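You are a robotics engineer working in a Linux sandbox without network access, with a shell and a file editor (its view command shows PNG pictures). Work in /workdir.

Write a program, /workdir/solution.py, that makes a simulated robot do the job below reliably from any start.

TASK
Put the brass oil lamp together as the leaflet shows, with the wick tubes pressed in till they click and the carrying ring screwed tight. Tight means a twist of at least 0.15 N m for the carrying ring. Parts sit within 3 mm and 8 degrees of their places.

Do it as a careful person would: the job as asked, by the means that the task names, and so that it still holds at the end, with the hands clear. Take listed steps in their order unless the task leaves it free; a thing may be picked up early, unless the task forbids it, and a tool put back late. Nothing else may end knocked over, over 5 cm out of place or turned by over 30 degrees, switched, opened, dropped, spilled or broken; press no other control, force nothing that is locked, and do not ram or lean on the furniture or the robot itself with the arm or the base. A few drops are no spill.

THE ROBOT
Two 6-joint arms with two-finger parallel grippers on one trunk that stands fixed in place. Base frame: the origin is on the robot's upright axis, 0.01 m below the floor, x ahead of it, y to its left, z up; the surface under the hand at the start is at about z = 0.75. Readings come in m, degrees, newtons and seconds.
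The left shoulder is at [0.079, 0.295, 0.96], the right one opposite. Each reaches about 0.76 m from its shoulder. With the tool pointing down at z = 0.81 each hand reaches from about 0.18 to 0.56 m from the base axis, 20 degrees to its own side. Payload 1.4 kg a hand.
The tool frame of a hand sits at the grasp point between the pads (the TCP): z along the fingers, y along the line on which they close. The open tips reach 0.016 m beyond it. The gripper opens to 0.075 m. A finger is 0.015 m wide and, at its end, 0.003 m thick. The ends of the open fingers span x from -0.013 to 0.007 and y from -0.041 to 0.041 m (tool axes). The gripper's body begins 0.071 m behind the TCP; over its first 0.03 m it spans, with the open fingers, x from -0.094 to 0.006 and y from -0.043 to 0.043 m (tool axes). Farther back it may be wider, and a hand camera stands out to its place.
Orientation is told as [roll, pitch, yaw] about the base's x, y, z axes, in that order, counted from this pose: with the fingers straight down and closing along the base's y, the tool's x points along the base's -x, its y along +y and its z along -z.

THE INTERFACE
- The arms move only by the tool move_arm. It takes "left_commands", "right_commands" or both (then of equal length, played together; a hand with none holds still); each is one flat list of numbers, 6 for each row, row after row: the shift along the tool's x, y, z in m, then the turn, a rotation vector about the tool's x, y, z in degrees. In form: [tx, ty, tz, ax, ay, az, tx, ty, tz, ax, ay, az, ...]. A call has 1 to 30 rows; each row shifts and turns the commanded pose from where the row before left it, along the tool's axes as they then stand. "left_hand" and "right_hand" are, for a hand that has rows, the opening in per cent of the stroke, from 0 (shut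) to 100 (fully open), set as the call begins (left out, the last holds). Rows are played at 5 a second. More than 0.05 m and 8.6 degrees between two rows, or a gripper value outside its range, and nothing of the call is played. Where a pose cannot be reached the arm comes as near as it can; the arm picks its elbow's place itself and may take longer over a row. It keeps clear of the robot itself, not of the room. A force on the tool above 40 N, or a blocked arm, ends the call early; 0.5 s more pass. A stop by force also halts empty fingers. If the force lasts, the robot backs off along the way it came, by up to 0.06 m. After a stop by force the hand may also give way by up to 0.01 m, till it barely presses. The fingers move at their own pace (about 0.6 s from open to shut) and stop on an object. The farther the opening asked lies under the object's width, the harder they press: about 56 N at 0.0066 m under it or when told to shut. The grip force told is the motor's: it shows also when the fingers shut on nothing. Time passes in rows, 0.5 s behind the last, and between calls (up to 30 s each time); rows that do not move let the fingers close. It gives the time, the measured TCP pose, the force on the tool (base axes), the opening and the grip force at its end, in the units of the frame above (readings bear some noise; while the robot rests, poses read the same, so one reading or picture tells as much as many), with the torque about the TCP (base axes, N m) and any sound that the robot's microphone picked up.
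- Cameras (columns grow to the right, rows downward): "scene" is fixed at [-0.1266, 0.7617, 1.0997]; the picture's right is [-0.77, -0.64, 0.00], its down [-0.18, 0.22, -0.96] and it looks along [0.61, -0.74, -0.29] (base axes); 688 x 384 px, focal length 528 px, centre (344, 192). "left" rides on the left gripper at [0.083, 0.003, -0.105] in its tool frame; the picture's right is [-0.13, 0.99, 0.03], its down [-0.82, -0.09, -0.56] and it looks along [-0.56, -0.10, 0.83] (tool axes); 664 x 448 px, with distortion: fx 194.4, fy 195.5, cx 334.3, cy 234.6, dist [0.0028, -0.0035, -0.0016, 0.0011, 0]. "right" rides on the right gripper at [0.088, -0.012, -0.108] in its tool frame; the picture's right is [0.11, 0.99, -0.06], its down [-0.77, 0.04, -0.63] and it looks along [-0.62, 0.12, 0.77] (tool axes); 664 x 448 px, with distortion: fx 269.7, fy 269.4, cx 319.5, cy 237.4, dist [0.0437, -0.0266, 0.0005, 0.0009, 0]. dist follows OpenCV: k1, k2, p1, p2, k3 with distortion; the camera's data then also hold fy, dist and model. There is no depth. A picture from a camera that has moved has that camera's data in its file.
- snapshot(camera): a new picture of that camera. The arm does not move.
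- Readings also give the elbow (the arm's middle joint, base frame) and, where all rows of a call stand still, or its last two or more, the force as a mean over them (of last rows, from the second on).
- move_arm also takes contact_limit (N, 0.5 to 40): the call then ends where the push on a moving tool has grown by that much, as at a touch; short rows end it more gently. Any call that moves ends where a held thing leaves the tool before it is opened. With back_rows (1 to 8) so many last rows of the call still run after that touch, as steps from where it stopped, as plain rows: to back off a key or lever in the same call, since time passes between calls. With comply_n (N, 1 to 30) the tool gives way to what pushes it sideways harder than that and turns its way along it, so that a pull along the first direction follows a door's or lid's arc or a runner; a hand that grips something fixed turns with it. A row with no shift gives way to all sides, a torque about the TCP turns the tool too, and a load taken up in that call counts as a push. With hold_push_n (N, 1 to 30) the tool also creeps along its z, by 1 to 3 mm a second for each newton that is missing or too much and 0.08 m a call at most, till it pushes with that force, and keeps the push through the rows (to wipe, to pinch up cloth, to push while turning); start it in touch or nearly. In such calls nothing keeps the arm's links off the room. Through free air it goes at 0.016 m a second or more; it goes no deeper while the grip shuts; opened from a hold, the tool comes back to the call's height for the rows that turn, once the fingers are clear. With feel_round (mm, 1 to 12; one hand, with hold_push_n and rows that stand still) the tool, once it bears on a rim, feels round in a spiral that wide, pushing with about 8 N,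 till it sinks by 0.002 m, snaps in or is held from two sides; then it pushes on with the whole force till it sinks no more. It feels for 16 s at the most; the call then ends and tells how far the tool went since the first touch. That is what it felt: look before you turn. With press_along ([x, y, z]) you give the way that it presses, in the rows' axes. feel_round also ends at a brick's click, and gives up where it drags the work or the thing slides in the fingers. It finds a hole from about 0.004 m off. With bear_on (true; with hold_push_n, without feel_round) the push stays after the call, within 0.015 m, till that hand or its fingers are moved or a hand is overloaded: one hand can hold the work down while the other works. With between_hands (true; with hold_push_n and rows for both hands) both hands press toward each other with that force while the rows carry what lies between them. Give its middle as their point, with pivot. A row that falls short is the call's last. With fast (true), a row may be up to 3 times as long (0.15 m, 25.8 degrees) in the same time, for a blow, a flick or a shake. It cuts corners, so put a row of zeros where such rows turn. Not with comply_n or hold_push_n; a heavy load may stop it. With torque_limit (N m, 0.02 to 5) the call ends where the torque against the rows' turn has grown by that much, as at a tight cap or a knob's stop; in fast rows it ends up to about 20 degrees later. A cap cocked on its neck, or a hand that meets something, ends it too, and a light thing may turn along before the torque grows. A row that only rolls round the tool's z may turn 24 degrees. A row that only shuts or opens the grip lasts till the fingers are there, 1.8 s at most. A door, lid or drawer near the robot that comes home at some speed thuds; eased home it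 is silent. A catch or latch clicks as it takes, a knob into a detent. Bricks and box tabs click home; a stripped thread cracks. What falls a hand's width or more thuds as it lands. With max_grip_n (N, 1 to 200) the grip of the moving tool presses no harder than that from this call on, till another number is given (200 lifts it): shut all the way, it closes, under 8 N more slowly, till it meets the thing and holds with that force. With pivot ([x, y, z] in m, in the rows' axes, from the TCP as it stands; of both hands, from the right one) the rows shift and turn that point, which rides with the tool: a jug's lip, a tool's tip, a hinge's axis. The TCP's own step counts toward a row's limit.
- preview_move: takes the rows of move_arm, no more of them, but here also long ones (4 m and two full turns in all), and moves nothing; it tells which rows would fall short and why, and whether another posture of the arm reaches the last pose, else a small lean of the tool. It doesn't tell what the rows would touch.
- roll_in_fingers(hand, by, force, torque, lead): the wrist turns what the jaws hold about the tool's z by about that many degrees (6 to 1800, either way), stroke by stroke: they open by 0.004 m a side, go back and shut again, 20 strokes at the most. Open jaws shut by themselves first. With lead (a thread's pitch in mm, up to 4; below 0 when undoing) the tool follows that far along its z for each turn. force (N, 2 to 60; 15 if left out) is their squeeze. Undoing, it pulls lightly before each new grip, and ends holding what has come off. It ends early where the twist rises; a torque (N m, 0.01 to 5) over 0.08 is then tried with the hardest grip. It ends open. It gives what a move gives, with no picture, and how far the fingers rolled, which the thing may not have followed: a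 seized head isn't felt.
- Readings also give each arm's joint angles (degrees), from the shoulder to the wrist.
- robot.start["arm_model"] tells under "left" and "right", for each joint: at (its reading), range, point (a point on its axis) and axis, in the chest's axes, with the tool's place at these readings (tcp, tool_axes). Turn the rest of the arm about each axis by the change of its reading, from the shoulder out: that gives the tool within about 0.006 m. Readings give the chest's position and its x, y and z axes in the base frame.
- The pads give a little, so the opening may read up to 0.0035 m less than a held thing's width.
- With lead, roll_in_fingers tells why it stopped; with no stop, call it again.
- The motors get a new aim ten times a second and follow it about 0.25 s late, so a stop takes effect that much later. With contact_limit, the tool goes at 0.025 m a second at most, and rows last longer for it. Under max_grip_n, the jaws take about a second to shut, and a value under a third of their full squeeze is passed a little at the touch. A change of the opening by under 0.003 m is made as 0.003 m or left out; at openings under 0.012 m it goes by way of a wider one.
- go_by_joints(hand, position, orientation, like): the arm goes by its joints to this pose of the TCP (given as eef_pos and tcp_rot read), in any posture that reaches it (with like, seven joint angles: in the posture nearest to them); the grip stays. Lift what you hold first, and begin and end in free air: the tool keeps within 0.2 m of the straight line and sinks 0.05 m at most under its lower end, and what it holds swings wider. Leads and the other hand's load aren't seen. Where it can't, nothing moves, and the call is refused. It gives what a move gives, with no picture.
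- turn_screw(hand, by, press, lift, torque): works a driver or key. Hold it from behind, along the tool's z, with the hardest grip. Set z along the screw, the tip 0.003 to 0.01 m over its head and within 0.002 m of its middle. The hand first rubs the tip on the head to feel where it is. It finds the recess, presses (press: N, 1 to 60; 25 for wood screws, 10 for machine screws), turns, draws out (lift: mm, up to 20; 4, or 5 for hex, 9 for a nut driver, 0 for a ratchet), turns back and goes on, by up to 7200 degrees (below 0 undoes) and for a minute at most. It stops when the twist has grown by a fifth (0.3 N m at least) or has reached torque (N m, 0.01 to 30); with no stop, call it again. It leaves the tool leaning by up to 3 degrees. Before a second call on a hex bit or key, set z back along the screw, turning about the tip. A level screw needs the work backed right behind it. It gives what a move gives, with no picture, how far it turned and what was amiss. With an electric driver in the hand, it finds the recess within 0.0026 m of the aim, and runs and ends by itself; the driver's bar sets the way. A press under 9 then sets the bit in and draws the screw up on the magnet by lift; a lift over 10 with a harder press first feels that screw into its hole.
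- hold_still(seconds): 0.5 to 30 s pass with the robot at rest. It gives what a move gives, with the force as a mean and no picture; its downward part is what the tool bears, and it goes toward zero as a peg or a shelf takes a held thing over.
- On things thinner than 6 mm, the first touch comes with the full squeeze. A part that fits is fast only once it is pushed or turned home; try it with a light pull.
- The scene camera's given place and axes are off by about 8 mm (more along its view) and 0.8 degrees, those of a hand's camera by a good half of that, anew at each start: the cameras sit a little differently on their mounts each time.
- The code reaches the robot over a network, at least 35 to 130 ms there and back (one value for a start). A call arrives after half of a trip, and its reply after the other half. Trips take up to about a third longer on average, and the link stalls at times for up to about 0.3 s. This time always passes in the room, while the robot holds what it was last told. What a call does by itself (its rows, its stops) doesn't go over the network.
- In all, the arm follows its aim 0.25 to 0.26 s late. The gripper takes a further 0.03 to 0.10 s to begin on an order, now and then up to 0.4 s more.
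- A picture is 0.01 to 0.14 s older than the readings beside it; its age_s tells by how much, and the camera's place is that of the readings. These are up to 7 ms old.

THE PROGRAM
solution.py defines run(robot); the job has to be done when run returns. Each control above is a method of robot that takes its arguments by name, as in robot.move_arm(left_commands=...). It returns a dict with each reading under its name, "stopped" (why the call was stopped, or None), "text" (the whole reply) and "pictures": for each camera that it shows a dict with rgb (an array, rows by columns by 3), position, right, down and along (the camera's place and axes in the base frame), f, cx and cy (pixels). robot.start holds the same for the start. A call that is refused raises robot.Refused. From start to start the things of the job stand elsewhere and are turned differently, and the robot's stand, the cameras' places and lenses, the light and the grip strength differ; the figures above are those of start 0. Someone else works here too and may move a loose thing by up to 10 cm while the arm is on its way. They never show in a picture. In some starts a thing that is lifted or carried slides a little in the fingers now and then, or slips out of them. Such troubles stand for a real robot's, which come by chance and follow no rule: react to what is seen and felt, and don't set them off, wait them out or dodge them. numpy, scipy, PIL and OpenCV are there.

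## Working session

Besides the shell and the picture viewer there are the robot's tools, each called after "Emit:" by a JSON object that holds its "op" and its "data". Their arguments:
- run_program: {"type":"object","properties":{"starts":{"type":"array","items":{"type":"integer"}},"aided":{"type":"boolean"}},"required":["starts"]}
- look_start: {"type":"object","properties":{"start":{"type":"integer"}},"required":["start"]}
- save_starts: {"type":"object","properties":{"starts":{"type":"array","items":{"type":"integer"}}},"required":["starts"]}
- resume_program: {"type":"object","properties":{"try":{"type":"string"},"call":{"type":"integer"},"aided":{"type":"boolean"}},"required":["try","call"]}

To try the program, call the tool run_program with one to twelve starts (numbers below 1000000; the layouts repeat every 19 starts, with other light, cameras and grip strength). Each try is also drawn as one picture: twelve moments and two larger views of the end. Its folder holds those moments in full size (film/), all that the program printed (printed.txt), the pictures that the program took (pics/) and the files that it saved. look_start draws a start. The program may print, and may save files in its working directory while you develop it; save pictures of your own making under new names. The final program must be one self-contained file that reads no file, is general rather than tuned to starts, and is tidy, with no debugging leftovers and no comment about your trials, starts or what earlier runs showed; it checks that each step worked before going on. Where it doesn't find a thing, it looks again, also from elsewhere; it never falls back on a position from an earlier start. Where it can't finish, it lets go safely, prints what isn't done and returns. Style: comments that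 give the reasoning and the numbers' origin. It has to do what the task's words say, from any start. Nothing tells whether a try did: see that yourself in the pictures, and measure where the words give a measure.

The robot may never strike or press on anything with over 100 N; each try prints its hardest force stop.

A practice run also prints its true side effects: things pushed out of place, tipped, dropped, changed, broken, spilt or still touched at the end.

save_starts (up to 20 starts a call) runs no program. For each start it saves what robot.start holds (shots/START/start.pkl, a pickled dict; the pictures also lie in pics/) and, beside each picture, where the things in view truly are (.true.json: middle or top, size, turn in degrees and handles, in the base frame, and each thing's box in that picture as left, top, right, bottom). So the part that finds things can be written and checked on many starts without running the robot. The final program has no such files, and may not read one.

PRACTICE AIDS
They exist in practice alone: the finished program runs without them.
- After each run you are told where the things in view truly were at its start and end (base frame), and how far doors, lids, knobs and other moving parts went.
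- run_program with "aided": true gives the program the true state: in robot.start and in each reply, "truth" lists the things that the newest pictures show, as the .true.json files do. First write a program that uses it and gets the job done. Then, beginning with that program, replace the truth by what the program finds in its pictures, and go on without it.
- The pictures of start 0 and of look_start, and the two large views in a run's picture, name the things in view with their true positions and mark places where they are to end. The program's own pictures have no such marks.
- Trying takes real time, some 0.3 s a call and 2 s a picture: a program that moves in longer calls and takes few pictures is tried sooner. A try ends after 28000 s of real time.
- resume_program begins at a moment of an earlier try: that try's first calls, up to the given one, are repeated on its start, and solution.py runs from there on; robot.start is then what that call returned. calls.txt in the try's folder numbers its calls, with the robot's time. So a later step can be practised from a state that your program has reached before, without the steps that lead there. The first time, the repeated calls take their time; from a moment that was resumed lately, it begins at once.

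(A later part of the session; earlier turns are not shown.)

```bash
cd /workdir && cat src/62_stock.py src/27_parts.py src/50_fitting.py src/30_view.py
```

```text
# ------------------------------------------------------------------- stock

class Stock(Bench):
    """Finds the parts, and finds them again when they are no longer where they were."""

    trail = np.array([0.4, 0.0])   # where the search for what is missing begins

    def missing(self):
        return list((Counter(PARTS) - Counter(part.kind for part in self.parts)).elements())

    def add(self, thing):
        if thing:
            log('found', thing.kind, thing.middle.round(3), round(thing.score, 2), 'z', round((thing.lowest - self.table.z) / MM, 1))
            self.parts.append(thing)
            self.table.leave_out(thing)
        return thing

    def lose(self, thing):
        self.parts.remove(thing)
        self.trail = thing.middle

    def evidence(self, views, centre, reach, height):
        centre = np.r_[centre[:2], self.table.z]
        return Evidence(views, centre - (*reach, 0.008), centre + (*reach, height), self.table.holds)

    def take_stock(self, views):
        learn_table_colours(views)
        self.table = Table(views)
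        evidence = self.evidence(views, (0.525, 0), (0.425, 0.85), 0.09)
        self.find_large(views, evidence, False)
        self.level(views)
        barren = []
        self.find_small(evidence, barren, self.table.specks())
        self.level([])
        self.look_into_dish(0.35)
        self.trail = barren[0].middle if barren else self.trail

    def find_large(self, views, evidence, odd):
        for kind in self.missing():
            if kind not in SMALL:
                thing = self.add(find_part(views, evidence, [kind], self.parts, self.scale, self.table.z, odd, 0.3 if odd else 0.2))
                if thing and kind == "foot":   # all parts share one size, which the largest tells best
                    fit(best_views(views, thing.middle, 14), [([thing], freedom(0.003, 0.003, 0.01, 0, 0.03))])
                    self.scale = thing.scale

    def find_small(self, evidence, barren, specks=()):
        """Looks closely wherever brass is left over, then at any other speck on the table.
        Places that turn out empty are added to barren."""
        def allowed(places):   # on the table or a holder, and not the leaflet's print
            height, cell = places[..., 2] - self.table.z, self.table.cell(places)
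            return (-0.003 < height) & (height < np.minimum(0.02 + self.table.heights[cell], self.table.margin[cell]))

        while set(self.missing()) & set(SMALL) and len(barren) < 30:
            evidence.explain(self.parts + barren)
            places = [p for p in specks if all(norm(p - t.middle) > t.shape.radius for t in self.parts + barren)]
            place = next((p for p in (evidence.densest(allowed), *places) if p is not None), None)
            if place is None:
                return
            views = self.close_ups(place, 0.18, 3)
            near = self.evidence(views, place, (0.035, 0.035), 0.06)
            thing = find_part(views, near, SMALL, self.parts, self.scale, self.table.z, False, 0.33)
            if not (thing and allowed(thing.middle) and self.add(thing)):
                barren.append(Thing("ball", pose(place - 0.014 * Z), 1.3))

    def look_into_dish(self, least):
        if "cap" in self.missing() and "dish" not in self.missing():
            dish = self.part("dish")
            views = self.close_ups(dish.middle, 0.21, 6, dish, 30)
            fit(views, [([dish], freedom(0.003, 0.002, 0.005))], self.parts)
            while "cap" in self.missing():
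                merit, cap = search_dish(views, dish, "cap", [part for part in self.parts if part.kind in SMALL])
                cap.score = merit
                if not self.add(cap if merit > least else None):
                    return

    def hunt(self):
        """Looks for what is missing: round the place where it last was, then all over the table."""
        barren, places = [], grid((0.3, 0.55), np.linspace(-0.48, 0.48, 5))
        for place in [self.trail[:2], *places[np.argsort(norm(places - self.trail[:2], axis=1))]]:
            if not self.missing():
                return
            log('hunt', self.missing(), place)
            views = self.close_ups(np.r_[place, self.table.z], 0.28, 5)
            evidence = self.evidence(views, place, (0.2, 0.2), 0.09)
            self.find_large(views, evidence, True)
            self.find_small(evidence, barren)
        self.look_into_dish(0.3)
# ------------------------------------------------------------------- parts
# Shapes in mm, measured in close-up pictures. Each stands on z = 0 as it does in the lamp.

def bore(radius, top):
    """A hole's mouth, as a plug that stands just proud so that its rim counts as an edge."""
    return lathed(radius, top - 2, radius, top + 0.03)


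def piped(*stations):
    """Lumps of a bent bar in the x-z plane, from triples of x, z and radius."""
    ball = unit(np.delete(grid(*[(-1, 0, 1)] * 3), 13, 0)) * 1.04
    ends = [MM * (r * ball + (x, 0, z)) for x, z, r in np.reshape(stations, (-1, 3))]
    return [np.vstack(pair) for pair in zip(ends, ends[1:])]


def sector(*profile):
    """A sixteenth of a ring whose section is given by pairs of radius and height."""
    return MM * np.array([r * heading(side * np.pi / 16) + z * Z for r, z in np.reshape(profile, (-1, 2)) for side in (-1, 1)])


def repeated(lumps, count):
    return [apply(spin(Z, angle), lump) for angle in compass(count) for lump in lumps]


ROD_TOP, SPOUT, SPOUT_TOP, ARM_END, ARM_END_TOP = 204.8, 61.5, 31.2, 94.2, 17.3
DISH_FLOOR = (10, 10.5, 21, 39, 46, 49, 50), (19.5, 3, 3, 7, 13.7, 13.7, 0)   # radii, and heights there
SHIELD_PLATE = [(x * side, y, z) for x, z in ((9, 17), (22.5, 30), (24.7, 35), (24.7, 55.5), (23, 58), (0.7, 71))
                for side in (-1, 1) for y in (-1.1, 1.1)]
LUMPS = {
    "foot": [lathed(68.5, 0, 69, 4, 60, 7.5), lathed(59.5, 6.6, 57.6, 12.8, 48.6, 15.2, 16.8, 21),
             lathed(16.7, 21, 14.9, 27.2), lathed(3.8, 26, 3.8, 186, 3.5, 202, 2.8, ROD_TOP)],
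    "baluster": [lathed(13.8, 0, 13.7, 2.5, 9.2, 5.2), lathed(9, 5.2, 16.2, 12.4, 17.1, 15.7, 16.3, 23.3, 9, 35.3),
                 lathed(8.8, 32, 9.3, 38.6), lathed(9.2, 38.5, 12.8, 41.4, 12.8, 45), bore(4.1, 45)],
    "dish": [lathed(20.8, 0, 37, 4.4, 44.4, 7.7, 49, 13.7), lathed(10.4, 3, 10.4, 19.5), bore(4, 19.5)],
    "hollow dish": [lathed(20.8, 0, 24, 3), lathed(10.4, 3, 10.4, 19.5)]
    + repeated([sector(20.8, 0, 20.8, 3, 41, 6, 39, 8), sector(41, 6, 39, 8, 46, 13.7, 49, 13.7)], 16),
    "ball": [lathed(9.8, 0, 9.8, 21.5), lathed(9.8, 2, 13.9, 6.3, 13.9, 15.4, 10.5, 19.5), bore(4, 21.5)],
    "font": [lathed(16, 0, 24.9, 7.4, 28.1, 15.2, 28, 26.5, 21.9, 33), lathed(21.7, 31, 21.7, 37.1), bore(4, 37.1)]
    + repeated(piped(26, 12.7, 6.3, 45, 10.2, 5.4, 59, 16.2, 5)
               + [lump + SPOUT * MM * X for lump in (lathed(6, 12.2, 9, 18.2, 9, SPOUT_TOP), bore(4.8, SPOUT_TOP))], 4),
    "lid": [lathed(23.3, 0, 23.5, 2.4, 15.1, 7.6), lathed(16, 7, 14.3, 9.7, 8.8, 11.9),
            lathed(8.8, 10, 8.8, 21.5), bore(4, 21.5)],
    "tube": [lathed(3.7, 0, 4.6, 1.6, 4.6, 11), lathed(8, 9.5, 8, 19.4), lathed(3.5, 18, 3.5, 28.2),
             lathed(2.6, 27, 2.6, 32.2)],
    "cap": [lathed(7.5, 0, 7.5, 13.9, 2.2, 23), lathed(2.2, 22.8, 3.3, 25.2, 2.5, 26.6, 0.7, 27.6)],
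    "arm": [lathed(9.8, 24.3, 9.8, 42.1), bore(4, 42.1)]
    + repeated(piped(9, 30.3, 2.7, 37, 31.8, 2.7, 58, 20.8, 2.7, 72, 10.3, 2.7, 78, 8.8, 2.7, 88, 8.8, 2.7)
               + [block((ARM_END - w, ARM_END + w), (-w, w), zs) for w, zs in
                  ((7, (0, ARM_END_TOP)), (3.8, (15, ARM_END_TOP + 0.03)))], 2),
    "shield": [np.array(SHIELD_PLATE) * MM, block((-9, 9), (-5.4, 5.4), (13, 17)),
               block((-3.4, 3.4), (-3.4, 3.4), (0, 14))],
    "ring": [lathed(9.6, 0, 9.6, 3.8, 7.5, 6.8), lathed(7.5, 6.8, 8.9, 13.6, 4.8, 21.3)]
    + piped([(15.5 * np.sin(a), 34.9 - 15.5 * np.cos(a), 3.2) for a in np.linspace(0, 2 * np.pi, 17)]),
}
BRASS_UP_TO = {"foot": 0.027, "tube": 0.027}   # in m; above are the steel rod and the wick
# In kg, from the shapes' volumes of brass. The foot has 1.8 kg, of which the hand takes up only half.
MASS = {"foot": .9, "baluster": .23, "dish": .22, "ball": .09, "font": .36, "lid": .09, "tube": .025, "cap": .018,
        "arm": .12, "shield": .05, "ring": .06}


@functools.cache
def shape_of(kind, scale):
    return Solid([lump * scale for lump in LUMPS[kind]])


class Thing:
    """One part of the lamp and where it is believed to be."""

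    def __init__(self, kind, T, scale):
        self.kind, self.T, self.scale = kind, T, scale
        self.mass = MASS[kind] * scale ** 3
        self.in_hand = self.home = None   # once it is taken: its pose in the tool's frame, and where it was

    @property
    def shape(self):
        return shape_of(self.kind, self.scale)

    @property
    def body(self):
        """The shape as it hides and hinders; for its outline the dish counts as filled."""
        return shape_of("hollow dish" if self.kind == "dish" else self.kind, self.scale)

    @property
    def middle(self):
        return apply(self.T, self.shape.middle)

    def at(self, x, y, z):
        """Where a point of its shape (mm) is."""
        return apply(self.T, np.array([x, y, z]) * MM * self.scale)

    @property
    def surface(self):
        return apply(self.T, self.body.surface)

    @property
    def core(self):
        """Some points just inside its brass."""
        points = self.shape.layer(-1.5 * MM)
        return apply(self.T, picked(points[points[:, 2] < BRASS_UP_TO.get(self.kind, 1)], 160))

    @property
    def lowest(self):
        return apply(self.T, self.shape.corners)[:, 2].min()
# ---------------------------------------------------------------- fitting
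# A thing's pose is the one at which its shape's edges fall on edges in the pictures.

class Outline:
    """The edges of a thing that a view should show, and the picture's edges near them."""

    STEP = 0.5   # pixels between the samples across an edge
    TONES = np.array([[1 / 3, 1 / 3, 1 / 3], [1, 0, -1], [1, -1, 0]])   # hue counts more than gleam

    def __init__(self, view, thing, solids, reach, focus=None):
        shape, T = thing.shape, thing.T
        eye = apply(inv(T), view.place)
        distance = norm(view.place - (thing.middle if focus is None else focus))
        edges = shape.edges(eye, max(2 * distance / view.focal[0], shape.radius / 40 * (focus is None)))
        near = slice(None) if focus is None else norm(apply(T, edges[0]) - focus, axis=1) < 0.06
        points, along, outward, rim = (values[near] for values in edges)
        probes = points + 0.1 * MM * outward
        hit = shape.first_hit(eye, probes)
        seen = (hit > 1 - 0.5 * MM / distance) & view.inside(view.project(apply(T, points)), 4)
        for solid, U in solids + view.hands:
            if U is not T and seen.any():
                local = inv(U) @ T
                seen[seen] = solid.first_hit(apply(local, eye), apply(local, probes[seen])) > 1 - 1.5 * MM / distance
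        self.view, self.points, self.outer = view, apply(T, points[seen]), (np.isinf(hit) & rim)[seen]
        self.pixels = view.project(self.points)
        slope = np.stack([view.project(self.points + 1e-5 * axis) - self.pixels for axis in np.eye(3)], -1) / 1e-5
        tangent = np.einsum("nia,na->ni", slope, along[seen] @ T[:3, :3].T)
        self.normal = unit(tangent[:, ::-1] * (1, -1))
        across = cross(along[seen], points[seen] - eye)
        across *= np.sign((across * outward[seen]).sum(1))[:, None]
        self.by_shift = np.einsum("ni,nia->na", self.normal, slope)
        flip = np.where((self.by_shift * (across @ T[:3, :3].T)).sum(1) < 0, -1, 1)[:, None]
        self.normal, self.by_shift = self.normal * flip, self.by_shift * flip
        self.find_edges(reach)

    def find_edges(self, reach):
        """Each peak of the change in colour is a candidate: the likelier, the stronger it is
        and, on the outer outline, the more it looks like the end of brass."""
        steps = np.arange(-np.ceil(reach) - 3, np.ceil(reach) + 3.1, self.STEP)
        spots = self.pixels[:, None] + self.normal[:, None] * steps[:, None]
        aside = self.normal[:, None, ::-1] * (0.7, -0.7)
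        colour = (sample(self.view.colour, spots + aside) + sample(self.view.colour, spots - aside)) / 2
        tones, brass = colour[..., :3] @ self.TONES.T, colour[..., 3] / 255
        change = norm(tones[:, 4:-2] - tones[:, 2:-4], axis=2)
        before, here, after = change[:, :-2], change[:, 1:-1], change[:, 2:]
        peak = (here > before) & (here >= after)
        drop = np.clip(brass[:, :-8] - brass[:, 8:], 0, 1)
        strength = peak * here ** 2 / (here ** 2 + 9 ** 2)
        merit = strength * np.where(self.outer[:, None], 0.25 + 0.75 * drop, 0.3)
        offsets = steps[4:-4] + self.STEP * peak * (before - after) / (2 * (before + after - 2 * here) - 1e-9)
        best = np.argsort(-merit, 1)[:, :6]
        self.offsets, self.merit = np.take_along_axis(offsets, best, 1), np.take_along_axis(merit, best, 1)
        # Shapes are true to about 0.3 mm.
        width = np.hypot(0.7, 0.3 * MM * norm(self.by_shift, axis=1, keepdims=True))
        near = np.exp(-0.5 * (offsets / width) ** 2)
        self.support, self.contrast = ((values * near).max(1)[self.outer] for values in (merit, strength))


def freedom(shift=0.0, lift=0.0, tilt=0.0, yaw=0.0, size=0.0):
    """Columns by which a thing may typically be off: three shifts, three turns, and its size."""
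    return np.diag([shift, shift, lift, tilt, tilt, yaw, size])


def fit(views, groups, others=(), start=0.004, focus=None):
    """Moves groups of things to where the views show them.

    A group is a list of things that move as one, and its freedom. start is how far off edges
    may be at first.
    Each view may itself be a little off, which cancels between things that it shows together.
    Returns for each group its outlines, and the covariance of its middle's step."""
    solids = lambda: [(t.body, t.T) for t in dict.fromkeys([*others, *(t for things, _ in groups for t in things)])]
    first = np.cumsum([2 * len(views)] + [play.shape[1] for _, play in groups])
    state, middles = np.zeros(first[-1]), [things[0].middle if focus is None else focus for things, _ in groups]
    ranges = np.array([norm(view.place - middles[0]) for view in views])
    zoom = np.array([view.focal[0] for view in views]) / ranges
    wobble = zoom * np.hypot(0.5 * MM, 0.002 * ranges)
    for share in (1, 0.5, 0.2, 0):
        outlines, rows = [[] for _ in groups], []
        for (g, (things, play)), (v, view) in itertools.product(enumerate(groups), enumerate(views)):
            slack = 0.6 * max(1, start * zoom[v] / 0.6) ** share
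            view = view.panned(state[2 * v:2 * v + 2] * wobble[v])
            for thing in things:
                outline = Outline(view, thing, solids(), 2 * slack, focus)
                A = np.zeros((len(outline.points), len(state)))
                A[:, 2 * v:2 * v + 2] = outline.normal * wobble[v]
                lever, pull = outline.points - middles[g], outline.by_shift
                A[:, first[g]:first[g + 1]] = np.c_[pull, cross(lever, pull), (lever * pull).sum(1)] @ play
                outlines[g].append(outline)
                rows.append((A, outline.offsets, outline.merit, np.full((len(A), 1), slack)))
        A, offsets, merit, slack = (np.vstack(column) for column in zip(*rows))
        change = np.zeros(len(state))
        for tighter in (1, 0.85, 0.7, 0.6, 0.5, 0.5):
            width = np.maximum(0.6, slack * tighter)
            miss = offsets - (A @ change)[:, None]
            weight = merit * np.exp(-0.5 * (miss / width) ** 2)
            # Neighbouring samples share their faults, so each counts for a quarter.
            weight /= (0.15 + weight.sum(1, keepdims=True)) * 4 * width ** 2
            hessian = A.T * weight.sum(1) @ A + np.eye(len(state))
            change += np.linalg.solve(hessian, A.T @ (weight * miss).sum(1) - state - change)
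        state += change
        for g, (things, play) in enumerate(groups):
            step = play @ change[first[g]:first[g + 1]]
            for thing in things:
                T = turned(thing.T, step[3:6], middles[g])
                thing.T = shifted(T, step[:3] + step[6] * (T[:3, 3] - middles[g]))
                thing.scale = round(thing.scale + step[6], 3)
            middles[g] = middles[g] + step[:3]
    doubt = np.linalg.inv(hessian)
    return [(found, play @ doubt[a:b, a:b] @ play.T)
            for found, (_, play), a, b in zip(outlines, groups, first, first[1:])]
# ---------------------------------------------------------------- pictures

def picture_pose(picture):
    u, _, v = np.linalg.svd(np.array([picture[k] for k in ("right", "down", "along")], float).T)
    return pose(picture["position"], u @ v)


def sample(image, pixels):
    """The image's values at any array of pixel positions."""
    flat = np.float32(np.clip(pixels, -9, 2000)).reshape(-1, 2)
    padded = np.resize(flat, (len(flat) // 1024 + 1, 1024, 2))
    values = cv2.remap(image, padded, None, cv2.INTER_LINEAR, borderMode=cv2.BORDER_REPLICATE)
    return np.float32(values.reshape(-1, *image.shape[2:])[:len(flat)]).reshape(pixels.shape[:-1] + image.shape[2:])


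class View:
    """One picture and the true pose T of its camera (x right, y down, z along)."""

    def __init__(self, picture, arm=None, q=None, slack=None, opening=STROKE):
        self.rgb = np.ascontiguousarray(picture["rgb"], np.uint8)
        self.focal = np.array([picture["f"], picture.get("fy", picture["f"])], float)
        self.centre = np.array([picture["cx"], picture["cy"]]) - 0.5   # told from the pixels' corner
        self.dist = np.array(picture.get("dist", np.zeros(5)), float)
        self.size = np.array(self.rgb.shape[1::-1])
        self.arm, self.q, self.slack, self.opening = arm, q, slack, opening
        self.T = arm.camera_model(q, slack)[0] if arm else picture_pose(picture)
        self.bearings = self.descriptors = self.blur = None
        self.hiders = []   # other pieces of the robot, each with its pose

    @property
    def place(self):
        return self.T[:3, 3]

    @property
    def tool(self):
        return self.T @ inv(self.arm.camera_mount())

    @property
    def hands(self):
        return hand_solids(self.tool, self.opening) + self.hiders

    def classify(self):
        """Tells brass and bare table (0 to 255) by their hues against the table's own, which
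        takes out the camera's cast. Brass, even where it mirrors the table, lacks blue; wood
        does too, but only by 0.55 of what it has in red."""
        smooth = cv2.GaussianBlur(self.rgb, (0, 0), 0.6)
        r, g, b = cv2.split(np.log((smooth + np.float32(4)) / np.float32(self.arm.table_colour + 4)))
        red, yellow = r - g, g - b
        brass = np.clip((yellow - 0.55 * np.maximum(red, 0) - 0.08) / 0.12, 0, 1)
        bare = np.clip(np.minimum(np.minimum(0.15 - red, 0.14 - np.abs(yellow)), 0.12 - 0.2 * g) / 0.06, 0, 1)
        # A white gleam is brass too if brass surrounds it.
        count, gleams = cv2.connectedComponents(np.uint8((g > 0.6) & (brass < 0.9)))
        around = cv2.dilate(np.uint16(gleams), np.ones((3, 3), np.uint8))[gleams == 0]
        share = np.bincount(around, brass[gleams == 0], count) / (np.bincount(around, minlength=count) + 1)
        brass[(share > 0.45)[gleams] & (gleams > 0)] = 1
        self.colour, self.bare = np.dstack([smooth, np.uint8(255 * brass)]), np.uint8(255 * bare)

    def panned(self, pixels):
        view = copy.copy(self)
        view.centre = self.centre + pixels
        return view

    def pixels(self, local):
        """Pixels of points in the camera's axes. What is behind it lands far outside."""
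        n = local[..., :2] / np.maximum(local[..., 2:], 1e-4)
        k1, k2, p1, p2, _ = self.dist
        inner = n / np.maximum(1, norm(n, axis=-1, keepdims=True) / self.corner())
        x, y = inner[..., 0], inner[..., 1]
        r2 = x * x + y * y
        skew = np.stack([2 * p1 * x * y + p2 * (r2 + 2 * x * x), p1 * (r2 + 2 * y * y) + 2 * p2 * x * y], -1)
        return (n * (1 + k1 * r2 + k2 * r2 * r2)[..., None] + skew) * self.focal + self.centre

    def corner(self):
        """The distortion's formula holds out to the picture's corners only."""
        return 0.55 * np.hypot(*self.size) / self.focal[0]

    def project(self, points):
        return self.pixels((np.asarray(points, float) - self.place) @ self.T[:3, :3])

    def inside(self, pixels, margin=2):
        return np.all((pixels >= margin) & (pixels <= self.size - 1 - margin), -1)

    def local_rays(self, pixels):
        local = np.ones(np.shape(pixels)[:-1] + (3,))
        local[..., :2] = (pixels - self.centre) / self.focal
        for _ in range(8):
            local[..., :2] += (pixels - self.pixels(local)) / self.focal
        return unit(local)

    def rays(self, pixels):
        return self.local_rays(pixels) @ self.T[:3, :3].T

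    def at_height(self, pixels, z):
        rays = self.rays(pixels)
        return self.place + rays * (z - self.place[2]) / np.minimum(rays[..., 2:], -1e-3)

    def shadow(self, solids, grow=0):
        """Which pixels these solids, each with its pose, cover."""
        mask = np.zeros(self.rgb.shape[:2], np.uint8)
        for solid, T in solids:
            for lump in solid.lumps:
                local = apply(inv(self.T) @ T, lump)
                if local[:, 2].min() > 0.005:
                    cv2.fillConvexPoly(mask, cv2.convexHull(np.int32(16 * self.pixels(local))), 1, shift=4)
        return cv2.dilate(mask, np.ones((2 * grow + 1,) * 2, np.uint8)) > 0

    def own_hand(self, grow):
        return self.shadow(self.hands, grow)

    def find_features(self):
        sift = cv2.SIFT_create(900, contrastThreshold=0.015, enable_precise_upscale=True)
        points, found = sift.detectAndCompute(self.rgb, np.uint8(~self.own_hand(8)))
        found = np.zeros((0, 128), np.float32) if found is None else found
        self.descriptors = np.sqrt(found / np.maximum(found.sum(1, keepdims=True), 1))
        self.bearings = self.local_rays(np.reshape([p.pt for p in points], (-1, 2)))
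        # A feature is placed to a quarter of a pixel plus a twentieth of its size.
        self.blur = np.array([0.25 + 0.05 * p.size for p in points]) / self.focal[0]
```

```bash
cd /workdir && cat src/55_search.py src/53_table.py
```

```text
# ----------------------------------------------------------------- finding

# Large parts are looked for first, since a small part's shape would fit into their brass too.
PARTS = ["foot", "dish", "font", "arm", "shield", "shield", "baluster", "lid", "ring", "ball"] + ["cap", "tube"] * 4
SMALL = ["ball", "cap", "tube"]                # these can be told apart from near by only
PERCHED = ("shield", "ring", "cap", "tube")   # these may be on a holder or in the dish
FOLD = {"font": 4, "arm": 2, "ring": 2, "shield": 2}   # the other parts are round
# The tilts from upright (degrees, about its x axis) at which a part can rest.
RESTS = {"baluster": (0, 88, 102, 180), "ball": (0, 90), "tube": (90, 0), "cap": (0, 90), "lid": (0, 135, 180),
         "dish": (0, 172), "font": (0, 180), "arm": (0, 85), "ring": (0, 95), "shield": (0, 94)}


def resting_poses(kind, scale, odd):
    """The ways in which a part can lie, about its middle; only the usual ones unless odd."""
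    shape, poses = shape_of(kind, scale), []
    for tilt in RESTS.get(kind, (0,))[:None if odd or kind == "cap" else 1]:
        fold = FOLD.get(kind, np.inf) if tilt % 180 == 0 else 1
        count = max(1, int(np.ceil(2 * np.pi * shape.radius / 0.007 / fold)))
        poses += list(spin(Z, compass(count) / fold) @ spin(X, rad(tilt)) @ pose(-shape.middle))
    return np.array(poses)


class Evidence:
    """For each small cell of a box, whether the views show brass there that no known thing
    accounts for (up to 1), or show that there is none (down to -1)."""

    CELL = 0.0025

    def __init__(self, views, low, high, allowed):
        self.views, self.low = views, np.asarray(low)
        self.size = 4 * np.int32(np.ceil((high - self.low) / (4 * self.CELL)))
        self.brass = [np.dstack([v.colour[..., 3], np.uint8(~v.own_hand(2))]) for v in views]
        coarse = grid(*[np.arange(0, n, 4) for n in self.size])
        coarse = coarse[allowed(self.place(coarse + 1.5))]
        grown = [np.dstack([cv2.dilate(b[..., 0], np.ones((2 * int(0.007 * self.zoom(v)) + 1,) * 2)), b[..., 1]])
                 for v, b in zip(views, self.brass)]
        coarse = coarse[self.absence(self.place(coarse + 1.5), grown) < 0.3]
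        self.cells = np.int32(coarse[:, None] + grid(*[range(4)] * 3)).reshape(-1, 3)
        self.cells = self.cells[self.absence(self.place(self.cells), self.brass) < 0.6]
        self.value = 1 - 2 * self.absence(self.place(self.cells), self.brass) / 0.6

    def place(self, cells):
        return self.low + (cells + 0.5) * self.CELL

    def zoom(self, view):
        nearest = np.clip(view.place, self.low, self.low + self.size * self.CELL)
        return view.focal[0] / max(0.12, norm(view.place - nearest))

    def absence(self, points, images):
        """The share of the views that show no brass at each point; nearer ones count more."""
        self.pixels = [np.float32(view.project(points)) for view in self.views]
        weights, brass = np.zeros((2, len(self.views), len(points)), np.float32)
        for k, (view, image, pixels) in enumerate(zip(self.views, images, self.pixels)):
            brass[k], free = sample(image, pixels).T
            weights[k] = free * view.inside(pixels) / (0.02 + ((points - view.place) ** 2).sum(1))
        self.shares = weights / (weights.sum(0) + 1e-9) * brass / 255
        return np.where((weights > 0).sum(0) >= 2, 1 - self.shares.sum(0), 1)

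    def explain(self, things):
        """Leaves out the brass that these things account for."""
        left = sum(share * (1 - sample(np.uint8(view.shadow([(t.shape, t.T) for t in things], 1)), pixels))
                   for view, pixels, share in zip(self.views, self.pixels, self.shares))
        self.fresh = np.minimum(self.value, 4 * left - 0.8)
        self.field = np.full(self.size, -1, np.float32)
        self.field[tuple(self.cells.T)] = self.fresh

    def candidates(self, kind, scale, odd, floor):
        """Poses in which a part is filled by it and not surrounded by it: pairs of merit and thing."""
        shape, found = shape_of(kind, scale), []
        core, halo = Thing(kind, np.eye(4), scale).core, picked(shape.layer(6 * MM), 80)
        key = core[np.argmin(norm(core - core.mean(0), axis=1))]
        seeds = self.cells[self.fresh > -0.2]
        for T in resting_poses(kind, scale, odd):
            inner, outer = (np.int32(np.round((points - key) @ T[:3, :3].T / self.CELL)) for points in (core, halo))
            lowest = self.place(seeds)[:, 2] + ((shape.corners - key) @ T[2, :3]).min() - floor
            places = seeds[(lowest > -0.007) & (lowest < (0.03 if odd or kind in PERCHED else 0.007))]
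            for step, kept in ((16, 4000), (4, 1000)):
                places = places[np.argsort(-self.cover(places[:, None] + inner[::step]))[:kept]]
            merit = self.cover(places[:, None] + inner) - 0.5 * self.cover(places[:, None] + outer)
            for _ in range(4 if len(places) else 0):
                best = places[np.argmax(merit)]
                found.append((merit.max(), Thing(kind, shifted(T, self.place(best) - apply(T, key)), scale)))
                merit[norm(places - best, axis=1) * self.CELL < shape.radius] = -9
        return found

    def densest(self, allowed):
        """Where most of the brass that is left lies together; None if there is hardly any."""
        places = self.place(self.cells)
        mass = ndimage.uniform_filter(np.maximum(self.field + 0.6, 0), 5)[tuple(self.cells.T)] * allowed(places)
        log('   densest', round(float(mass.max(initial=0)), 2))
        return places[mass.argmax()] if mass.max(initial=0) > 0.2 else None

    def cover(self, cells):
        return self.field.ravel()[np.ravel_multi_index(np.moveaxis(cells, -1, 0), self.size, mode="clip")].mean(-1)


def best_views(views, point, count):
    """The views that show a point largest."""
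    def zoom(view):
        free = all(np.isinf(solid.first_hit(apply(inv(T), view.place), apply(inv(T), [point])))
                   for solid, T in view.hands)
        return free * view.inside(view.project(point), 8) * view.focal[0] / norm(view.place - point)
    return sorted(views, key=zoom)[-count:]


def likeness(outlines):
    """How well outlines lie on edges of brass: about 0.8 if they are right, 0.1 by chance."""
    support = np.concatenate([outline.support for outline in outlines])
    return support.sum() / (len(support) + 5)


def distinctness(outlines):
    """The like for edges of any colour, as of steel, or of brass before brass."""
    contrast = np.concatenate([outline.contrast for outline in outlines])
    return contrast.sum() / (len(contrast) + 5)


def brassiness(view, points):
    """How far a view shows brass (up to 1) or bare table (down to -1) at each set of points."""
    pixels = view.project(points)
    signs = (np.float32(view.colour[..., 3]) - view.bare) / 255 * ~view.own_hand(4)
    return np.mean(view.inside(pixels) * sample(signs, pixels), -1)


def whiteness(views, point):
    """How clearly (0 to 1) a point shows as a wick does: twice as bright as the table, and not yellow."""
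    colours = np.array([sample(v.rgb, v.project([point]))[0] / v.arm.table_colour for v in views])
    _, g, b = np.log(colours + 0.05).T
    return np.mean(np.sort(np.clip(np.minimum(b - 0.15, 0.3 - g + b) / 0.2, 0, 1))[len(views) // 3:])


def best_fitting(guesses, views, others, play, start=0.003):
    """Fits each guess, and returns the best likeness with its thing."""
    scores = [likeness(fit(views, [([guess], play)], others, start)[0][0]) for guess in guesses]
    log('    guesses', guesses[0].middle.round(3), ' '.join('%s %.2f' % (g.kind[:1], s) + ('/%.1f' % whiteness(views, g.at(0, 0, 30.5)) if g.kind == 'tube' else '') for g, s in zip(guesses, scores)))
    scores = [score + (0.2 * whiteness(views, guess.at(0, 0, 30.5)) - 0.05 if guess.kind == "tube" else 0)
              for score, guess in zip(scores, guesses)]
    return max(scores), guesses[np.argmax(scores)]


def distinct(guesses):
    """Leaves out the guesses that are turned almost like an earlier one."""
    kept = []
    for guess in guesses:
        if all(norm(guess.T[:3, :3] - other.T[:3, :3]) * guess.shape.radius > 0.014 for other in kept):
            kept.append(guess)
    return kept


def find_part(views, evidence, kinds, known, scale, floor, odd, least):
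    """The best match for one of these kinds in the brass that is left; None if none is good."""
    evidence.explain(known)
    ranked = [pair for kind in kinds for pair in evidence.candidates(kind, scale, odd, floor)]
    guesses = [guess for _, guess in sorted(ranked, key=lambda pair: -pair[0])]
    best, found = least, None
    for _ in range(4):
        if guesses and best < least + 0.2:
            place, radius = guesses[0].middle, min(guesses[0].shape.radius, 0.03)
            here = [guess for guess in guesses if norm(guess.middle - place) < radius]
            guesses = [guess for guess in guesses if guess not in here]
            here = [guess for kind in kinds for guess in distinct([g for g in here if g.kind == kind])[:4]]
            here += [Thing("tube", turned(g.T, np.pi * Z, g.at(0, 0, 14.5)), scale) for g in here if g.kind == "tube"][:1]
            play = freedom(0.003, 0.003, 0.01, 0.2, 0.03 * (kinds == ["foot"]))
            score, thing = best_fitting(here, best_views(views, place, 6), known, play, 0.005)
            if score > best and not any(norm(thing.middle - other.middle) < 0.011 for other in known):
                best, found = score, thing
    if found:
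        found.score = best
    return found


def dish_floor(dish, points):
    """The height of the dish's inside under points in its frame."""
    return np.interp(norm(points[..., :2], axis=-1) / MM / dish.scale, *DISH_FLOOR) * MM * dish.scale


def blotches(view, dish):
    """What a view shows that a round, empty dish would not, in four layers: darkness against the
    dish to both sides, the two parts of the slope of edges, and where these can be told at all."""
    inside = view.shadow([(dish.shape, dish.T)], 1)
    free = ~(view.shadow([(Solid(dish.shape.lumps[1:]), dish.T)], 1) | view.own_hand(3))
    spots = apply(inv(dish.T), view.at_height(np.argwhere(inside)[:, ::-1], dish.at(0, 0, 14)[2]))
    rays = spots - apply(inv(dish.T), view.place)
    for _ in range(8):
        floor = dish_floor(dish, unit(spots * (1, 1, 0)) * np.clip(norm(spots[:, :2], axis=1), 0.015, 0.045)[:, None])
        spots += 0.5 * rays * ((floor - spots[:, 2]) / rays[:, 2])[:, None]
    tones = cv2.GaussianBlur(np.float32(view.rgb), (0, 0), 0.8)
    turns = spin(Z, np.outer(np.linspace(-1, 1, 25), np.minimum(0.024 / norm(spots[:, :2], axis=1), 1.1)))
    around = sample(free * np.log(tones[..., 1] + 4), view.project((dish.T @ turns @ pose(spots))[..., :3, 3]))
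    dark = view.colour[..., 3] / 255
    dark[inside] = np.clip((np.minimum(around[1:12], around[13:24]).max(0) - around[12] - 0.02) / 0.15, 0, 1)
    dark = cv2.morphologyEx(dark * free, cv2.MORPH_CLOSE, np.ones((5, 5)))   # over a cap's gleam
    slope = np.stack([cv2.Sobel(tones, -1, dx, 1 - dx, scale=1 / 8) for dx in (1, 0)], -1)
    slope = np.take_along_axis(slope, norm(slope, axis=3).argmax(2)[..., None, None], 2)[:, :, 0]
    layers = np.dstack([dark, slope / np.hypot(norm(slope, axis=2, keepdims=True), 3), free])
    return np.float32(layers * free[..., None])


def search_dish(views, dish, kind, others):
    """Tries every way for a part to rest in the dish; returns the best merit with its thing."""
    shape, maps, found = shape_of(kind, dish.scale), [blotches(view, dish) for view in views], []
    spots = grid(*[np.arange(-48, 48.1, 1.5)] * 2, [0]) * MM
    spots = spots[np.abs(norm(spots, axis=1) - 0.031) < 0.017]
    for toward, tilt in [(0, 0), *grid(compass(8), [0.25]), *grid(compass(24), rad([57, 72, 87]))]:
        T = spin(Z, toward) @ spin(X, tilt) @ pose(-shape.middle)
        points = spots[:, None] + apply(T, thinned(shape.surface, 0.004))
        poses = dish.T @ shifted(T, spots + np.outer((dish_floor(dish, points) - points[..., 2]).max(1), Z))
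        for other in others:
            poses = poses[norm(apply(poses, shape.middle) - other.middle, axis=1) > 0.021]
        core = apply(poses, picked(shape.layer(-1.5 * MM), 30))
        cover = sum(sample(layers, view.project(core)).mean(1) for view, layers in zip(views, maps))
        cover = cover[:, 0] / (cover[:, 3] + 0.5)
        poses, cover = poses[np.argsort(cover)[-150:]], np.sort(cover)[-150:]
        edge = 0
        for view, layers in zip(views, maps):
            eye = apply(inv(dish.T @ T), view.place)
            points, along, outward, rim = shape.edges(eye, 0.002)
            rim &= np.isinf(shape.first_hit(eye, points + 0.1 * MM * outward))
            pixels = view.project(apply(poses, points[rim]))
            tangent = unit(view.project(apply(poses, points[rim] + MM * along[rim])) - pixels)
            slope = sample(layers, pixels)[..., 1:3]
            edge += (np.abs((slope[..., ::-1] * (1, -1) * tangent).sum(2)) - np.abs((slope * tangent).sum(2))).mean(1)
        merit = 0.3 * cover + edge / len(views)
        found.append((merit.max(), Thing(kind, poses[np.argmax(merit)], dish.scale)))
    return max(found, key=lambda pair: pair[0])
# ------------------------------------------------------------------- table

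def learn_table_colours(views):
    """Each camera's colour of the table, which fills most of the space before the robot."""
    spots = grid(np.arange(0.36, 0.56, 0.01), np.arange(-0.45, 0.45, 0.01), [0.75])
    for arm in dict.fromkeys(view.arm for view in views):
        colours = []
        for view in (v for v in views if v.arm is arm):
            pixels = view.project(spots)
            pixels = pixels[view.inside(pixels) & (sample(np.uint8(view.own_hand(6)), pixels) == 0)]
            colours.append(sample(view.rgb, pixels))
        arm.table_colour = np.median(np.vstack(colours), 0)
    for view in views:
        view.classify()


class Table:
    """The table top, and how high anything other than the lamp's parts stands on it."""

    CELL = 0.005
    XS, YS = np.arange(0.1, 0.95, CELL), np.arange(-0.85, 0.85, CELL)   # as far as the arms reach
    TALL = 0.1

    def __init__(self, views):
        masks = {view: np.dstack([view.bare, np.uint8(~view.own_hand(6))]) for view in views}
        self.spots = grid(self.XS, self.YS)
        # At the top's height the views agree best on where its edges are (things on it add 5 mm).
        heights = np.arange(0.71, 0.781, 0.005)
        votes = [self.votes(masks, np.c_[self.spots[::7], np.full(len(self.spots[::7]), z)]) for z in heights]
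        self.z = heights[np.argmin([np.sum(bare * (seen - bare) / (seen + 1)) for bare, seen in votes])] - 0.005
        self.carve(masks)

    @staticmethod
    def votes(masks, points):
        """How many views show bare table at each point, and how many show the point at all."""
        bare, seen = np.zeros((2, len(points)))
        for view, mask in masks.items():
            pixels = view.project(points)
            inside = view.inside(pixels)
            value, free = sample(mask, pixels[inside]).T
            bare[inside] += free * value / 255
            seen[inside] += free
        return bare, seen

    def carve(self, masks):
        """A spot is taken up from the table to the height at which the table shows behind it."""
        heights, taken = np.zeros(len(self.spots)), np.arange(len(self.spots))
        for height in np.arange(0.002, self.TALL + 0.004, 0.004):
            bare, seen = self.votes(masks, np.c_[self.spots[taken], np.full(len(taken), self.z + height)])
            taken = taken[bare < 0.6 + 0.1 * seen]
            heights[taken] = height + 0.002
        heights = heights.reshape(len(self.XS), -1)
        labels, _ = ndimage.label(ndimage.binary_opening(heights == 0, iterations=3))
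        bare = np.argwhere(labels == np.argmax(np.bincount(labels[labels > 0])))
        corners = cv2.boxPoints(cv2.minAreaRect(np.float32(bare[:, ::-1])))
        top = cv2.fillConvexPoly(np.zeros(heights.shape, np.uint8), np.int32(corners.round()), 1)
        top = ndimage.binary_erosion(top, iterations=1)
        tall = ndimage.binary_opening(heights >= self.TALL, iterations=3) | ~top
        self.margin = ndimage.distance_transform_edt(~tall) * self.CELL
        # The only tall thing on the table is the leaflet, which leans back by 30 degrees.
        heights[tall] = np.minimum(0.28, 0.02 + 2 * ndimage.distance_transform_edt(tall) * self.CELL)[tall]
        # Beyond the far and side edges there may be walls; between table and robot there is air.
        near = np.vstack([corners, [(self.cell((0, y))[1], 0) for y in (-0.6, 0.6)]])
        room = cv2.fillConvexPoly(np.zeros(heights.shape, np.uint8), cv2.convexHull(np.int32(near)), 1)
        heights[~top] = np.where(ndimage.binary_dilation(room, iterations=2), 0, 0.2)[~top]
        heights[top & ~tall & ~ndimage.binary_erosion(top, iterations=4)] = 0   # the edge's own blur
        # The table never shows behind the middle of something wide: that is a board, 22 mm high with its pegs.
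        wide = ndimage.distance_transform_edt((heights > 0) & ~tall) * self.CELL > 0.035
        wide = ndimage.binary_dilation(wide, iterations=9)
        self.heights = np.where(tall, heights, np.minimum(heights, np.where(wide, 0.022, 0.05)))

    def leave_out(self, part):
        """Takes a known part off the map. A holder is no more than 22 mm high beside a part on it."""
        gap = cKDTree(part.surface[:, :2]).query(self.spots, distance_upper_bound=0.05)[0].reshape(self.heights.shape)
        gap[self.margin == 0] = np.inf
        if part.lowest > self.z + 0.005:
            self.heights[(gap < 0.05) & (self.heights > 0.022)] = 0.022
        self.heights[gap < 0.009] = 0

    @property
    def points(self):
        """Points on the tops and sides of what stands on the table."""
        heights, lowest = self.heights.ravel(), ndimage.minimum_filter(self.heights, 3).ravel()
        sides = [np.c_[self.spots, np.full(len(lowest), h)][(lowest < h) & (h < heights)]
                 for h in np.arange(0.005, 0.28, 0.006)]
        return np.vstack(sides + [np.c_[self.spots, heights][heights > 0]]) + self.z * Z

    def specks(self):
        """The places of small things that stand by themselves."""
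        labels, _ = ndimage.label(ndimage.binary_dilation(self.heights > 0))
        spots = [self.spots[(labels == label).ravel() & (self.heights > 0.005).ravel()] for label in range(1, labels.max() + 1)]
        return [np.r_[s.mean(0), self.z + 0.008] for s in spots if 3 <= len(s) <= 80 and self.margin[self.cell(s)].min() > 0.01]

    def cell(self, points):
        cells = np.round((np.asarray(points)[..., :2] - (self.XS[0], self.YS[0])) / self.CELL)
        return tuple(np.moveaxis(np.int32(np.clip(cells, 0, (len(self.XS) - 1, len(self.YS) - 1))), -1, 0))

    def holds(self, points):
        return self.margin[self.cell(points)] > 0
```

```bash
cd /workdir && cat dev/harness.py dev/rect.py dev/full.py dev/mod.py dev/ed.py rs lg sh; cat src/10_geometry.py
```

```text
import mod; from sol import *; import sys, sol, pickle, time, traceback, os
class Proxy:
    def __init__(s,robot,n=0): s._r=robot; s.n=n; s.start=robot.start; s.Refused=robot.Refused; s.last=robot.start; s.truth=robot.start.get('truth'); s.f=open('replies.pkl','ab')
    def __getattr__(s,name):
        f=getattr(s._r,name)
        def g(**k):
            r=f(**k); s.n+=1
            if 'left_eef_pos' in r: s.last=r
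            if r.get('truth'): s.truth=r['truth']
            pickle.dump((s.n,name,k,{a:b for a,b in r.items() if a!='pictures'}),s.f); s.f.flush()
            odd={a:b for a,b in r.items() if not a.startswith(('left_','right_','chest','time_s','text','pictures','truth','arm_model','taken','left joints allow','right joints allow')) and b is not None}
            if odd: log('   ',name,odd)
            return r
        return g
P=[None]
def log(*a):
    p=P[0]
    with open('log.txt','a') as f: print('%d %.0fs'%(p.n,p.last['time_s']) if p else '',*a,file=f)
sol.log=log
def begin(robot):
    P[0]=Proxy(robot); return P[0]
class Pick(pickle.Pickler):
    def persistent_id(s,o): return 'robot' if isinstance(o,Proxy) else None
class Unpick(pickle.Unpickler):
    def persistent_load(s,i): return P[0]
def dump(o,name):
    with open(name,'wb') as f: Pick(f).dump(o)
sol.dump=dump
def load(name): return Unpick(open(name,'rb')).load()
def checkpoint(o,name): J[0]=o; dump((P[0].n,o),f'ck_{name}.pkl'); log('checkpoint',name)
sol.checkpoint=checkpoint
def resume(robot,path):
    begin(robot); n,o=load('/workdir/runs/'+path); P[0].n=n; return o
def replies(p):
    R=[];f=open(p,'rb')
    try:
        while 1: R.append(pickle.load(f))
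    except EOFError: return R
import glob
def cal(s):
    return load(sorted(glob.glob(f'/workdir/runs/*_start{s}/ck_cal.pkl'))[-1])[1]
STARTS=(0,2,3,5,10,11,14,15,16,17,18)
def stock(s):
    return load(sorted(glob.glob(f'/workdir/runs/*_start{s}/ck_stock.pkl'))[-1])[1]
def job(robot,path):
    j=resume(robot,path); j.__class__=Job; j.rig.robot=P[0]; J[0]=j; return j
J=[None]
def guarded(f):
    def run(robot):
        try: f(robot)
        except Exception as e:
            log('CRASH',repr(e),[f'{os.path.basename(x.filename)}:{x.lineno}' for x in traceback.extract_tb(e.__traceback__)])
            if J[0]: checkpoint(J[0],'crash')
    return run
from harness import *; from sheet import sheet
def rect(v,O,U,W,ur,wr,res=0.2,step=10,gamma=1.,lines=True,polys=()):
    """picture v on the plane O+u*U+w*W (mm ranges), w upward"""
    u=np.arange(ur[0],ur[1],res); w=np.arange(wr[1],wr[0],-res)
    P=O+u[None,:,None]*U*MM+w[:,None,None]*W*MM
    px=v.project(P).astype(np.float32)
    im=cv2.remap(v.rgb[...,::-1],px[...,0],px[...,1],cv2.INTER_CUBIC)
    im=np.uint8(255*(im/255.)**gamma); o=im.copy()
    for k in range(int(np.ceil(ur[0]/step))*step,int(ur[1])+1,step):
        x=int(round((k-ur[0])/res)); cv2.line(o,(x,0),(x,len(w) if lines else 8),(255,255,0) if k else (0,0,255),1)
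    for k in range(int(np.ceil(wr[0]/step))*step,int(wr[1])+1,step):
        y=int(round((wr[1]-k)/res)); cv2.line(o,(0,y),(len(u) if lines else 8,y),(255,255,0) if k else (0,0,255),1)
    im=cv2.addWeighted(im,.65,o,.35,0)
    for k in range(int(np.ceil(ur[0]/step))*step,int(ur[1])+1,step): cv2.putText(im,str(k),(int((k-ur[0])/res)+1,10),0,.33,(255,0,255),1)
    for k in range(int(np.ceil(wr[0]/step))*step,int(wr[1])+1,step): cv2.putText(im,str(k),(0,int((wr[1]-k)/res)-1),0,.33,(255,0,255),1)
    for p in polys:
        p=np.array(p,float); cv2.polylines(im,[np.int32(np.c_[(p[:,0]-ur[0])/res,(wr[1]-p[:,1])/res]*16)],False,(255,0,255),1,cv2.LINE_AA,4)
    return im
def side(v,p,ur,wr,res,**k):
    d=p-v.place; return rect(v,p,unit(np.cross(d,Z)),Z,ur,wr,res,**k)
def overlay(v,things,size=470,pad=1.25,gamma=.7,centre=None,half=None):
    c=v.project(things[0].middle if centre is None else centre); px=v.project(apply(things[0].T,things[0].shape.corners))
    if centre is None: c=(px.min(0)+px.max(0))/2
    h=half*v.focal[0]/norm(v.place-centre) if half else max(12,min(330,np.ptp(px,axis=0).max()/2*pad)); k=size/2/h
    M=np.array([[-k,0,size/2+k*c[0]],[0,-k,size/2+k*c[1]]])
    im=cv2.warpAffine(v.rgb[...,::-1],M,(size,size),flags=cv2.INTER_CUBIC); im=np.uint8(255*(im/255.)**gamma)
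    for t in things:
        o=Outline(v,t,[(x.body,x.T) for x in things],1,centre)
        for p,out in zip(o.pixels@M[:,:2].T+M[:,2],o.outer): cv2.circle(im,tuple(np.int32(p*16)),10,(255,0,255) if out else (255,255,0),-1,cv2.LINE_AA,4)
    return im
def draw(v,things,k=1.4,mask=False):
    im=cv2.resize(v.rgb[...,::-1] if not mask else np.dstack([v.colour[...,0]//2,v.bare//3,v.colour[...,3]]),None,fx=k,fy=k,interpolation=cv2.INTER_CUBIC)
    for t in things:
        for p in Outline(v,t,[(x.shape,x.T) for x in things],1).pixels: cv2.circle(im,tuple(np.int32(((p+.5)*k-.5)*16)),8,(255,255,0),-1,cv2.LINE_AA,4)
    return im[::-1,::-1]
def show(views,things,size=300,**k):
    pad=max(1.3,.028/things[0].shape.radius)
    sheet([overlay(v,things,size,pad,**k) for v in views],len(views),'show_%04d_%s.png'%(P[0].n if P[0] else 0,things[0].kind))
sol.show=show
def crop(v,p,half,size,mask=False):
    c=v.project(p); h=half*v.focal[0]/norm(v.place-p); k=size/2/h
    M=np.array([[-k,0,size/2+k*c[0]],[0,-k,size/2+k*c[1]]])
    im=np.dstack([0*v.bare,v.bare//2,v.colour[...,3]]) if mask else np.uint8(255*(v.rgb[...,::-1]/255)**.7)
    return cv2.warpAffine(im,M,(size,size),flags=cv2.INTER_CUBIC)
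import sys; sys.path.insert(0,'/workdir/dev')
from rect import *
@guarded
def run(robot):
    sol.run(begin(robot)); log('END',J[0].left())
"""Loads src/*.py into one module, as the built solution would be."""
import glob, sys, types, os
os.environ.setdefault('OPENBLAS_NUM_THREADS','1')
m=types.ModuleType('sol'); sys.modules['sol']=m
for f in sorted(glob.glob('/workdir/src/*.py')): exec(compile(open(f).read(),f,'exec'),m.__dict__)
m.np.set_printoptions(precision=4,suppress=True,linewidth=170); m.cv2.setNumThreads(1)
def sub(path,a,b,n=1):
    path=find(path); s=open(path).read(); assert a in s,(path,a); open(path,'w').write(s.replace(a,b) if n==0 else s.replace(a,b,n))
def find(p):
    import glob
    return glob.glob(f'/workdir/src/{p}_*.py')[0] if isinstance(p,int) else p
def between(path,a,b,new):
    path=find(path); s=open(path).read(); i=s.index(a); j=s.index(b,i+1) if b else len(s); open(path,'w').write(s[:i]+new+s[j:])
#!/bin/bash
# summary of the last run (or run $1)
n=${1:-$(basename $(ls -d /workdir/runs/*/ | tail -1) | cut -c1-3)}
for x in /workdir/runs/${n}_*; do echo "== $x $(grep -c missed $x/log.txt) misses"; grep -E "SETBACK|RETRY|CRASH|END|trace|doubted|hunt|thud|crack|leant|slid|yaw arm" $x/log.txt | cut -c1-${2:-200} | head -${3:-24}; done
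#!/bin/bash
d=$(ls -d /workdir/runs/*/ | tail -1); n=$(basename $d | grep -vE "guesses|densest" | cut -c1-3)
for x in /workdir/runs/${n}_*; do echo "== $x"; tail -n ${1:-60} $x/log.txt | grep -vE "guesses|densest" | cut -c1-${2:-260}; done
#!/usr/bin/env python
"""sh [run] [from] [to] [scale]: sheet of show_*.png"""
import sys,glob,cv2,os; sys.path.insert(0,'/workdir/dev'); from sheet import sheet
a=sys.argv[1:]+[None]*4
d=sorted(glob.glob('/workdir/runs/*'+(a[0] or '').strip('.')+'*'))[-1]; ims=[];L=[]
for f in sorted(glob.glob(d+'/show_*.png')):
    n=int(os.path.basename(f)[5:9])
    if int(a[1] or 0)<=n<=int(a[2] or 1e6):
        im=cv2.imread(f); h=len(im)
        for k in range(im.shape[1]//h): ims.append(im[:,k*h:k*h+h]); L.append(n)
k=float(a[3] or 1); sheet(ims,min(len(ims),int(5/k)),'/workdir/tmp/s.png',k,L); print(d,len(ims))
import contextlib
import copy
import functools
import itertools
import re
from collections import Counter, namedtuple

import cv2
import numpy as np
from scipy import ndimage, sparse
from scipy.spatial import ConvexHull, cKDTree
from scipy.spatial.transform import Rotation

rad, deg, norm = np.radians, np.degrees, np.linalg.norm
X, Y, Z = np.eye(3)
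MM = 0.001


class Failed(Exception):
    """A step did not work; the text says why."""


# ---------------------------------------------------------------- geometry
# A pose is a 4 by 4 matrix. Most helpers also take whole arrays of them.

def unit(v):
    return np.asarray(v, float) / np.maximum(norm(v, axis=-1, keepdims=True), 1e-12)


def cross(a, b):
    """np.cross without its overhead, for the inner loops."""
    return a[..., [1, 2, 0]] * b[..., [2, 0, 1]] - a[..., [2, 0, 1]] * b[..., [1, 2, 0]]


def spin(axis, angle):
    """The turn by an angle about a unit axis, as a pose."""
    K = np.zeros(np.shape(axis)[:-1] + (4, 4))
    K[..., :3, :3] = cross(np.eye(3), np.asarray(axis)[..., None, :])
    angle = np.asarray(angle)[..., None, None]
    return np.eye(4) + np.sin(angle) * K + (1 - np.cos(angle)) * (K @ K)


def rot(vector):
    return spin(unit(vector), norm(vector, axis=-1))[..., :3, :3]


def rotvec(R):
    return Rotation.from_matrix(R).as_rotvec()


def pose(p=(0, 0, 0), R=np.eye(3)):
    T = np.zeros(np.broadcast_shapes(np.shape(p)[:-1], np.shape(R)[:-2]) + (4, 4))
    T[..., :3, :3], T[..., :3, 3], T[..., 3, 3] = R, p, 1
    return T


def inv(T):
    R = np.swapaxes(T[..., :3, :3], -1, -2)
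    return pose(-(R @ T[..., :3, 3:])[..., 0], R)


def apply(T, points):
    """One point, or each row of points, moved by each pose."""
    points = np.asarray(points, float)
    shift = T[..., None, :3, 3] if points.ndim > 1 else T[..., :3, 3]
    return points @ np.swapaxes(T[..., :3, :3], -1, -2) + shift


def shifted(T, shift):
    return pose(shift) @ T


def nudged(T, step):
    """T after a shift step[:3] and a turn step[3:] about its own origin."""
    return pose(T[..., :3, 3] + step[..., :3], rot(step[..., 3:]) @ T[..., :3, :3])


def step_between(A, B):
    """The step with which nudged() takes A to B."""
    return np.r_[B[:3, 3] - A[:3, 3], rotvec(B[:3, :3] @ A[:3, :3].T)]


def turned(T, vector, about):
    return pose(about, rot(vector)) @ pose(-np.asarray(about)) @ T


def swing(a, b):
    """The shortest turn, as a vector, that takes direction a to direction b."""
    axis = np.cross(a, b)
    return unit(axis + 1e-9 * np.cross(a, X + 0.3 * Y)) * np.arctan2(norm(axis), np.dot(a, b))


def heading(angle):
    return np.stack([np.cos(angle), np.sin(angle), 0 * np.asarray(angle)], -1)


def azimuth(v):
    return np.arctan2(v[..., 1], v[..., 0])


def wrap(angle, period=2 * np.pi):
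    return (angle + period / 2) % period - period / 2


def compass(count):
    return np.arange(count) * 2 * np.pi / count


def grid(*ranges):
    """Every combination of the ranges' values, one in each row."""
    return np.stack(np.meshgrid(*ranges, indexing="ij"), -1).reshape(-1, len(ranges)).astype(float)
```

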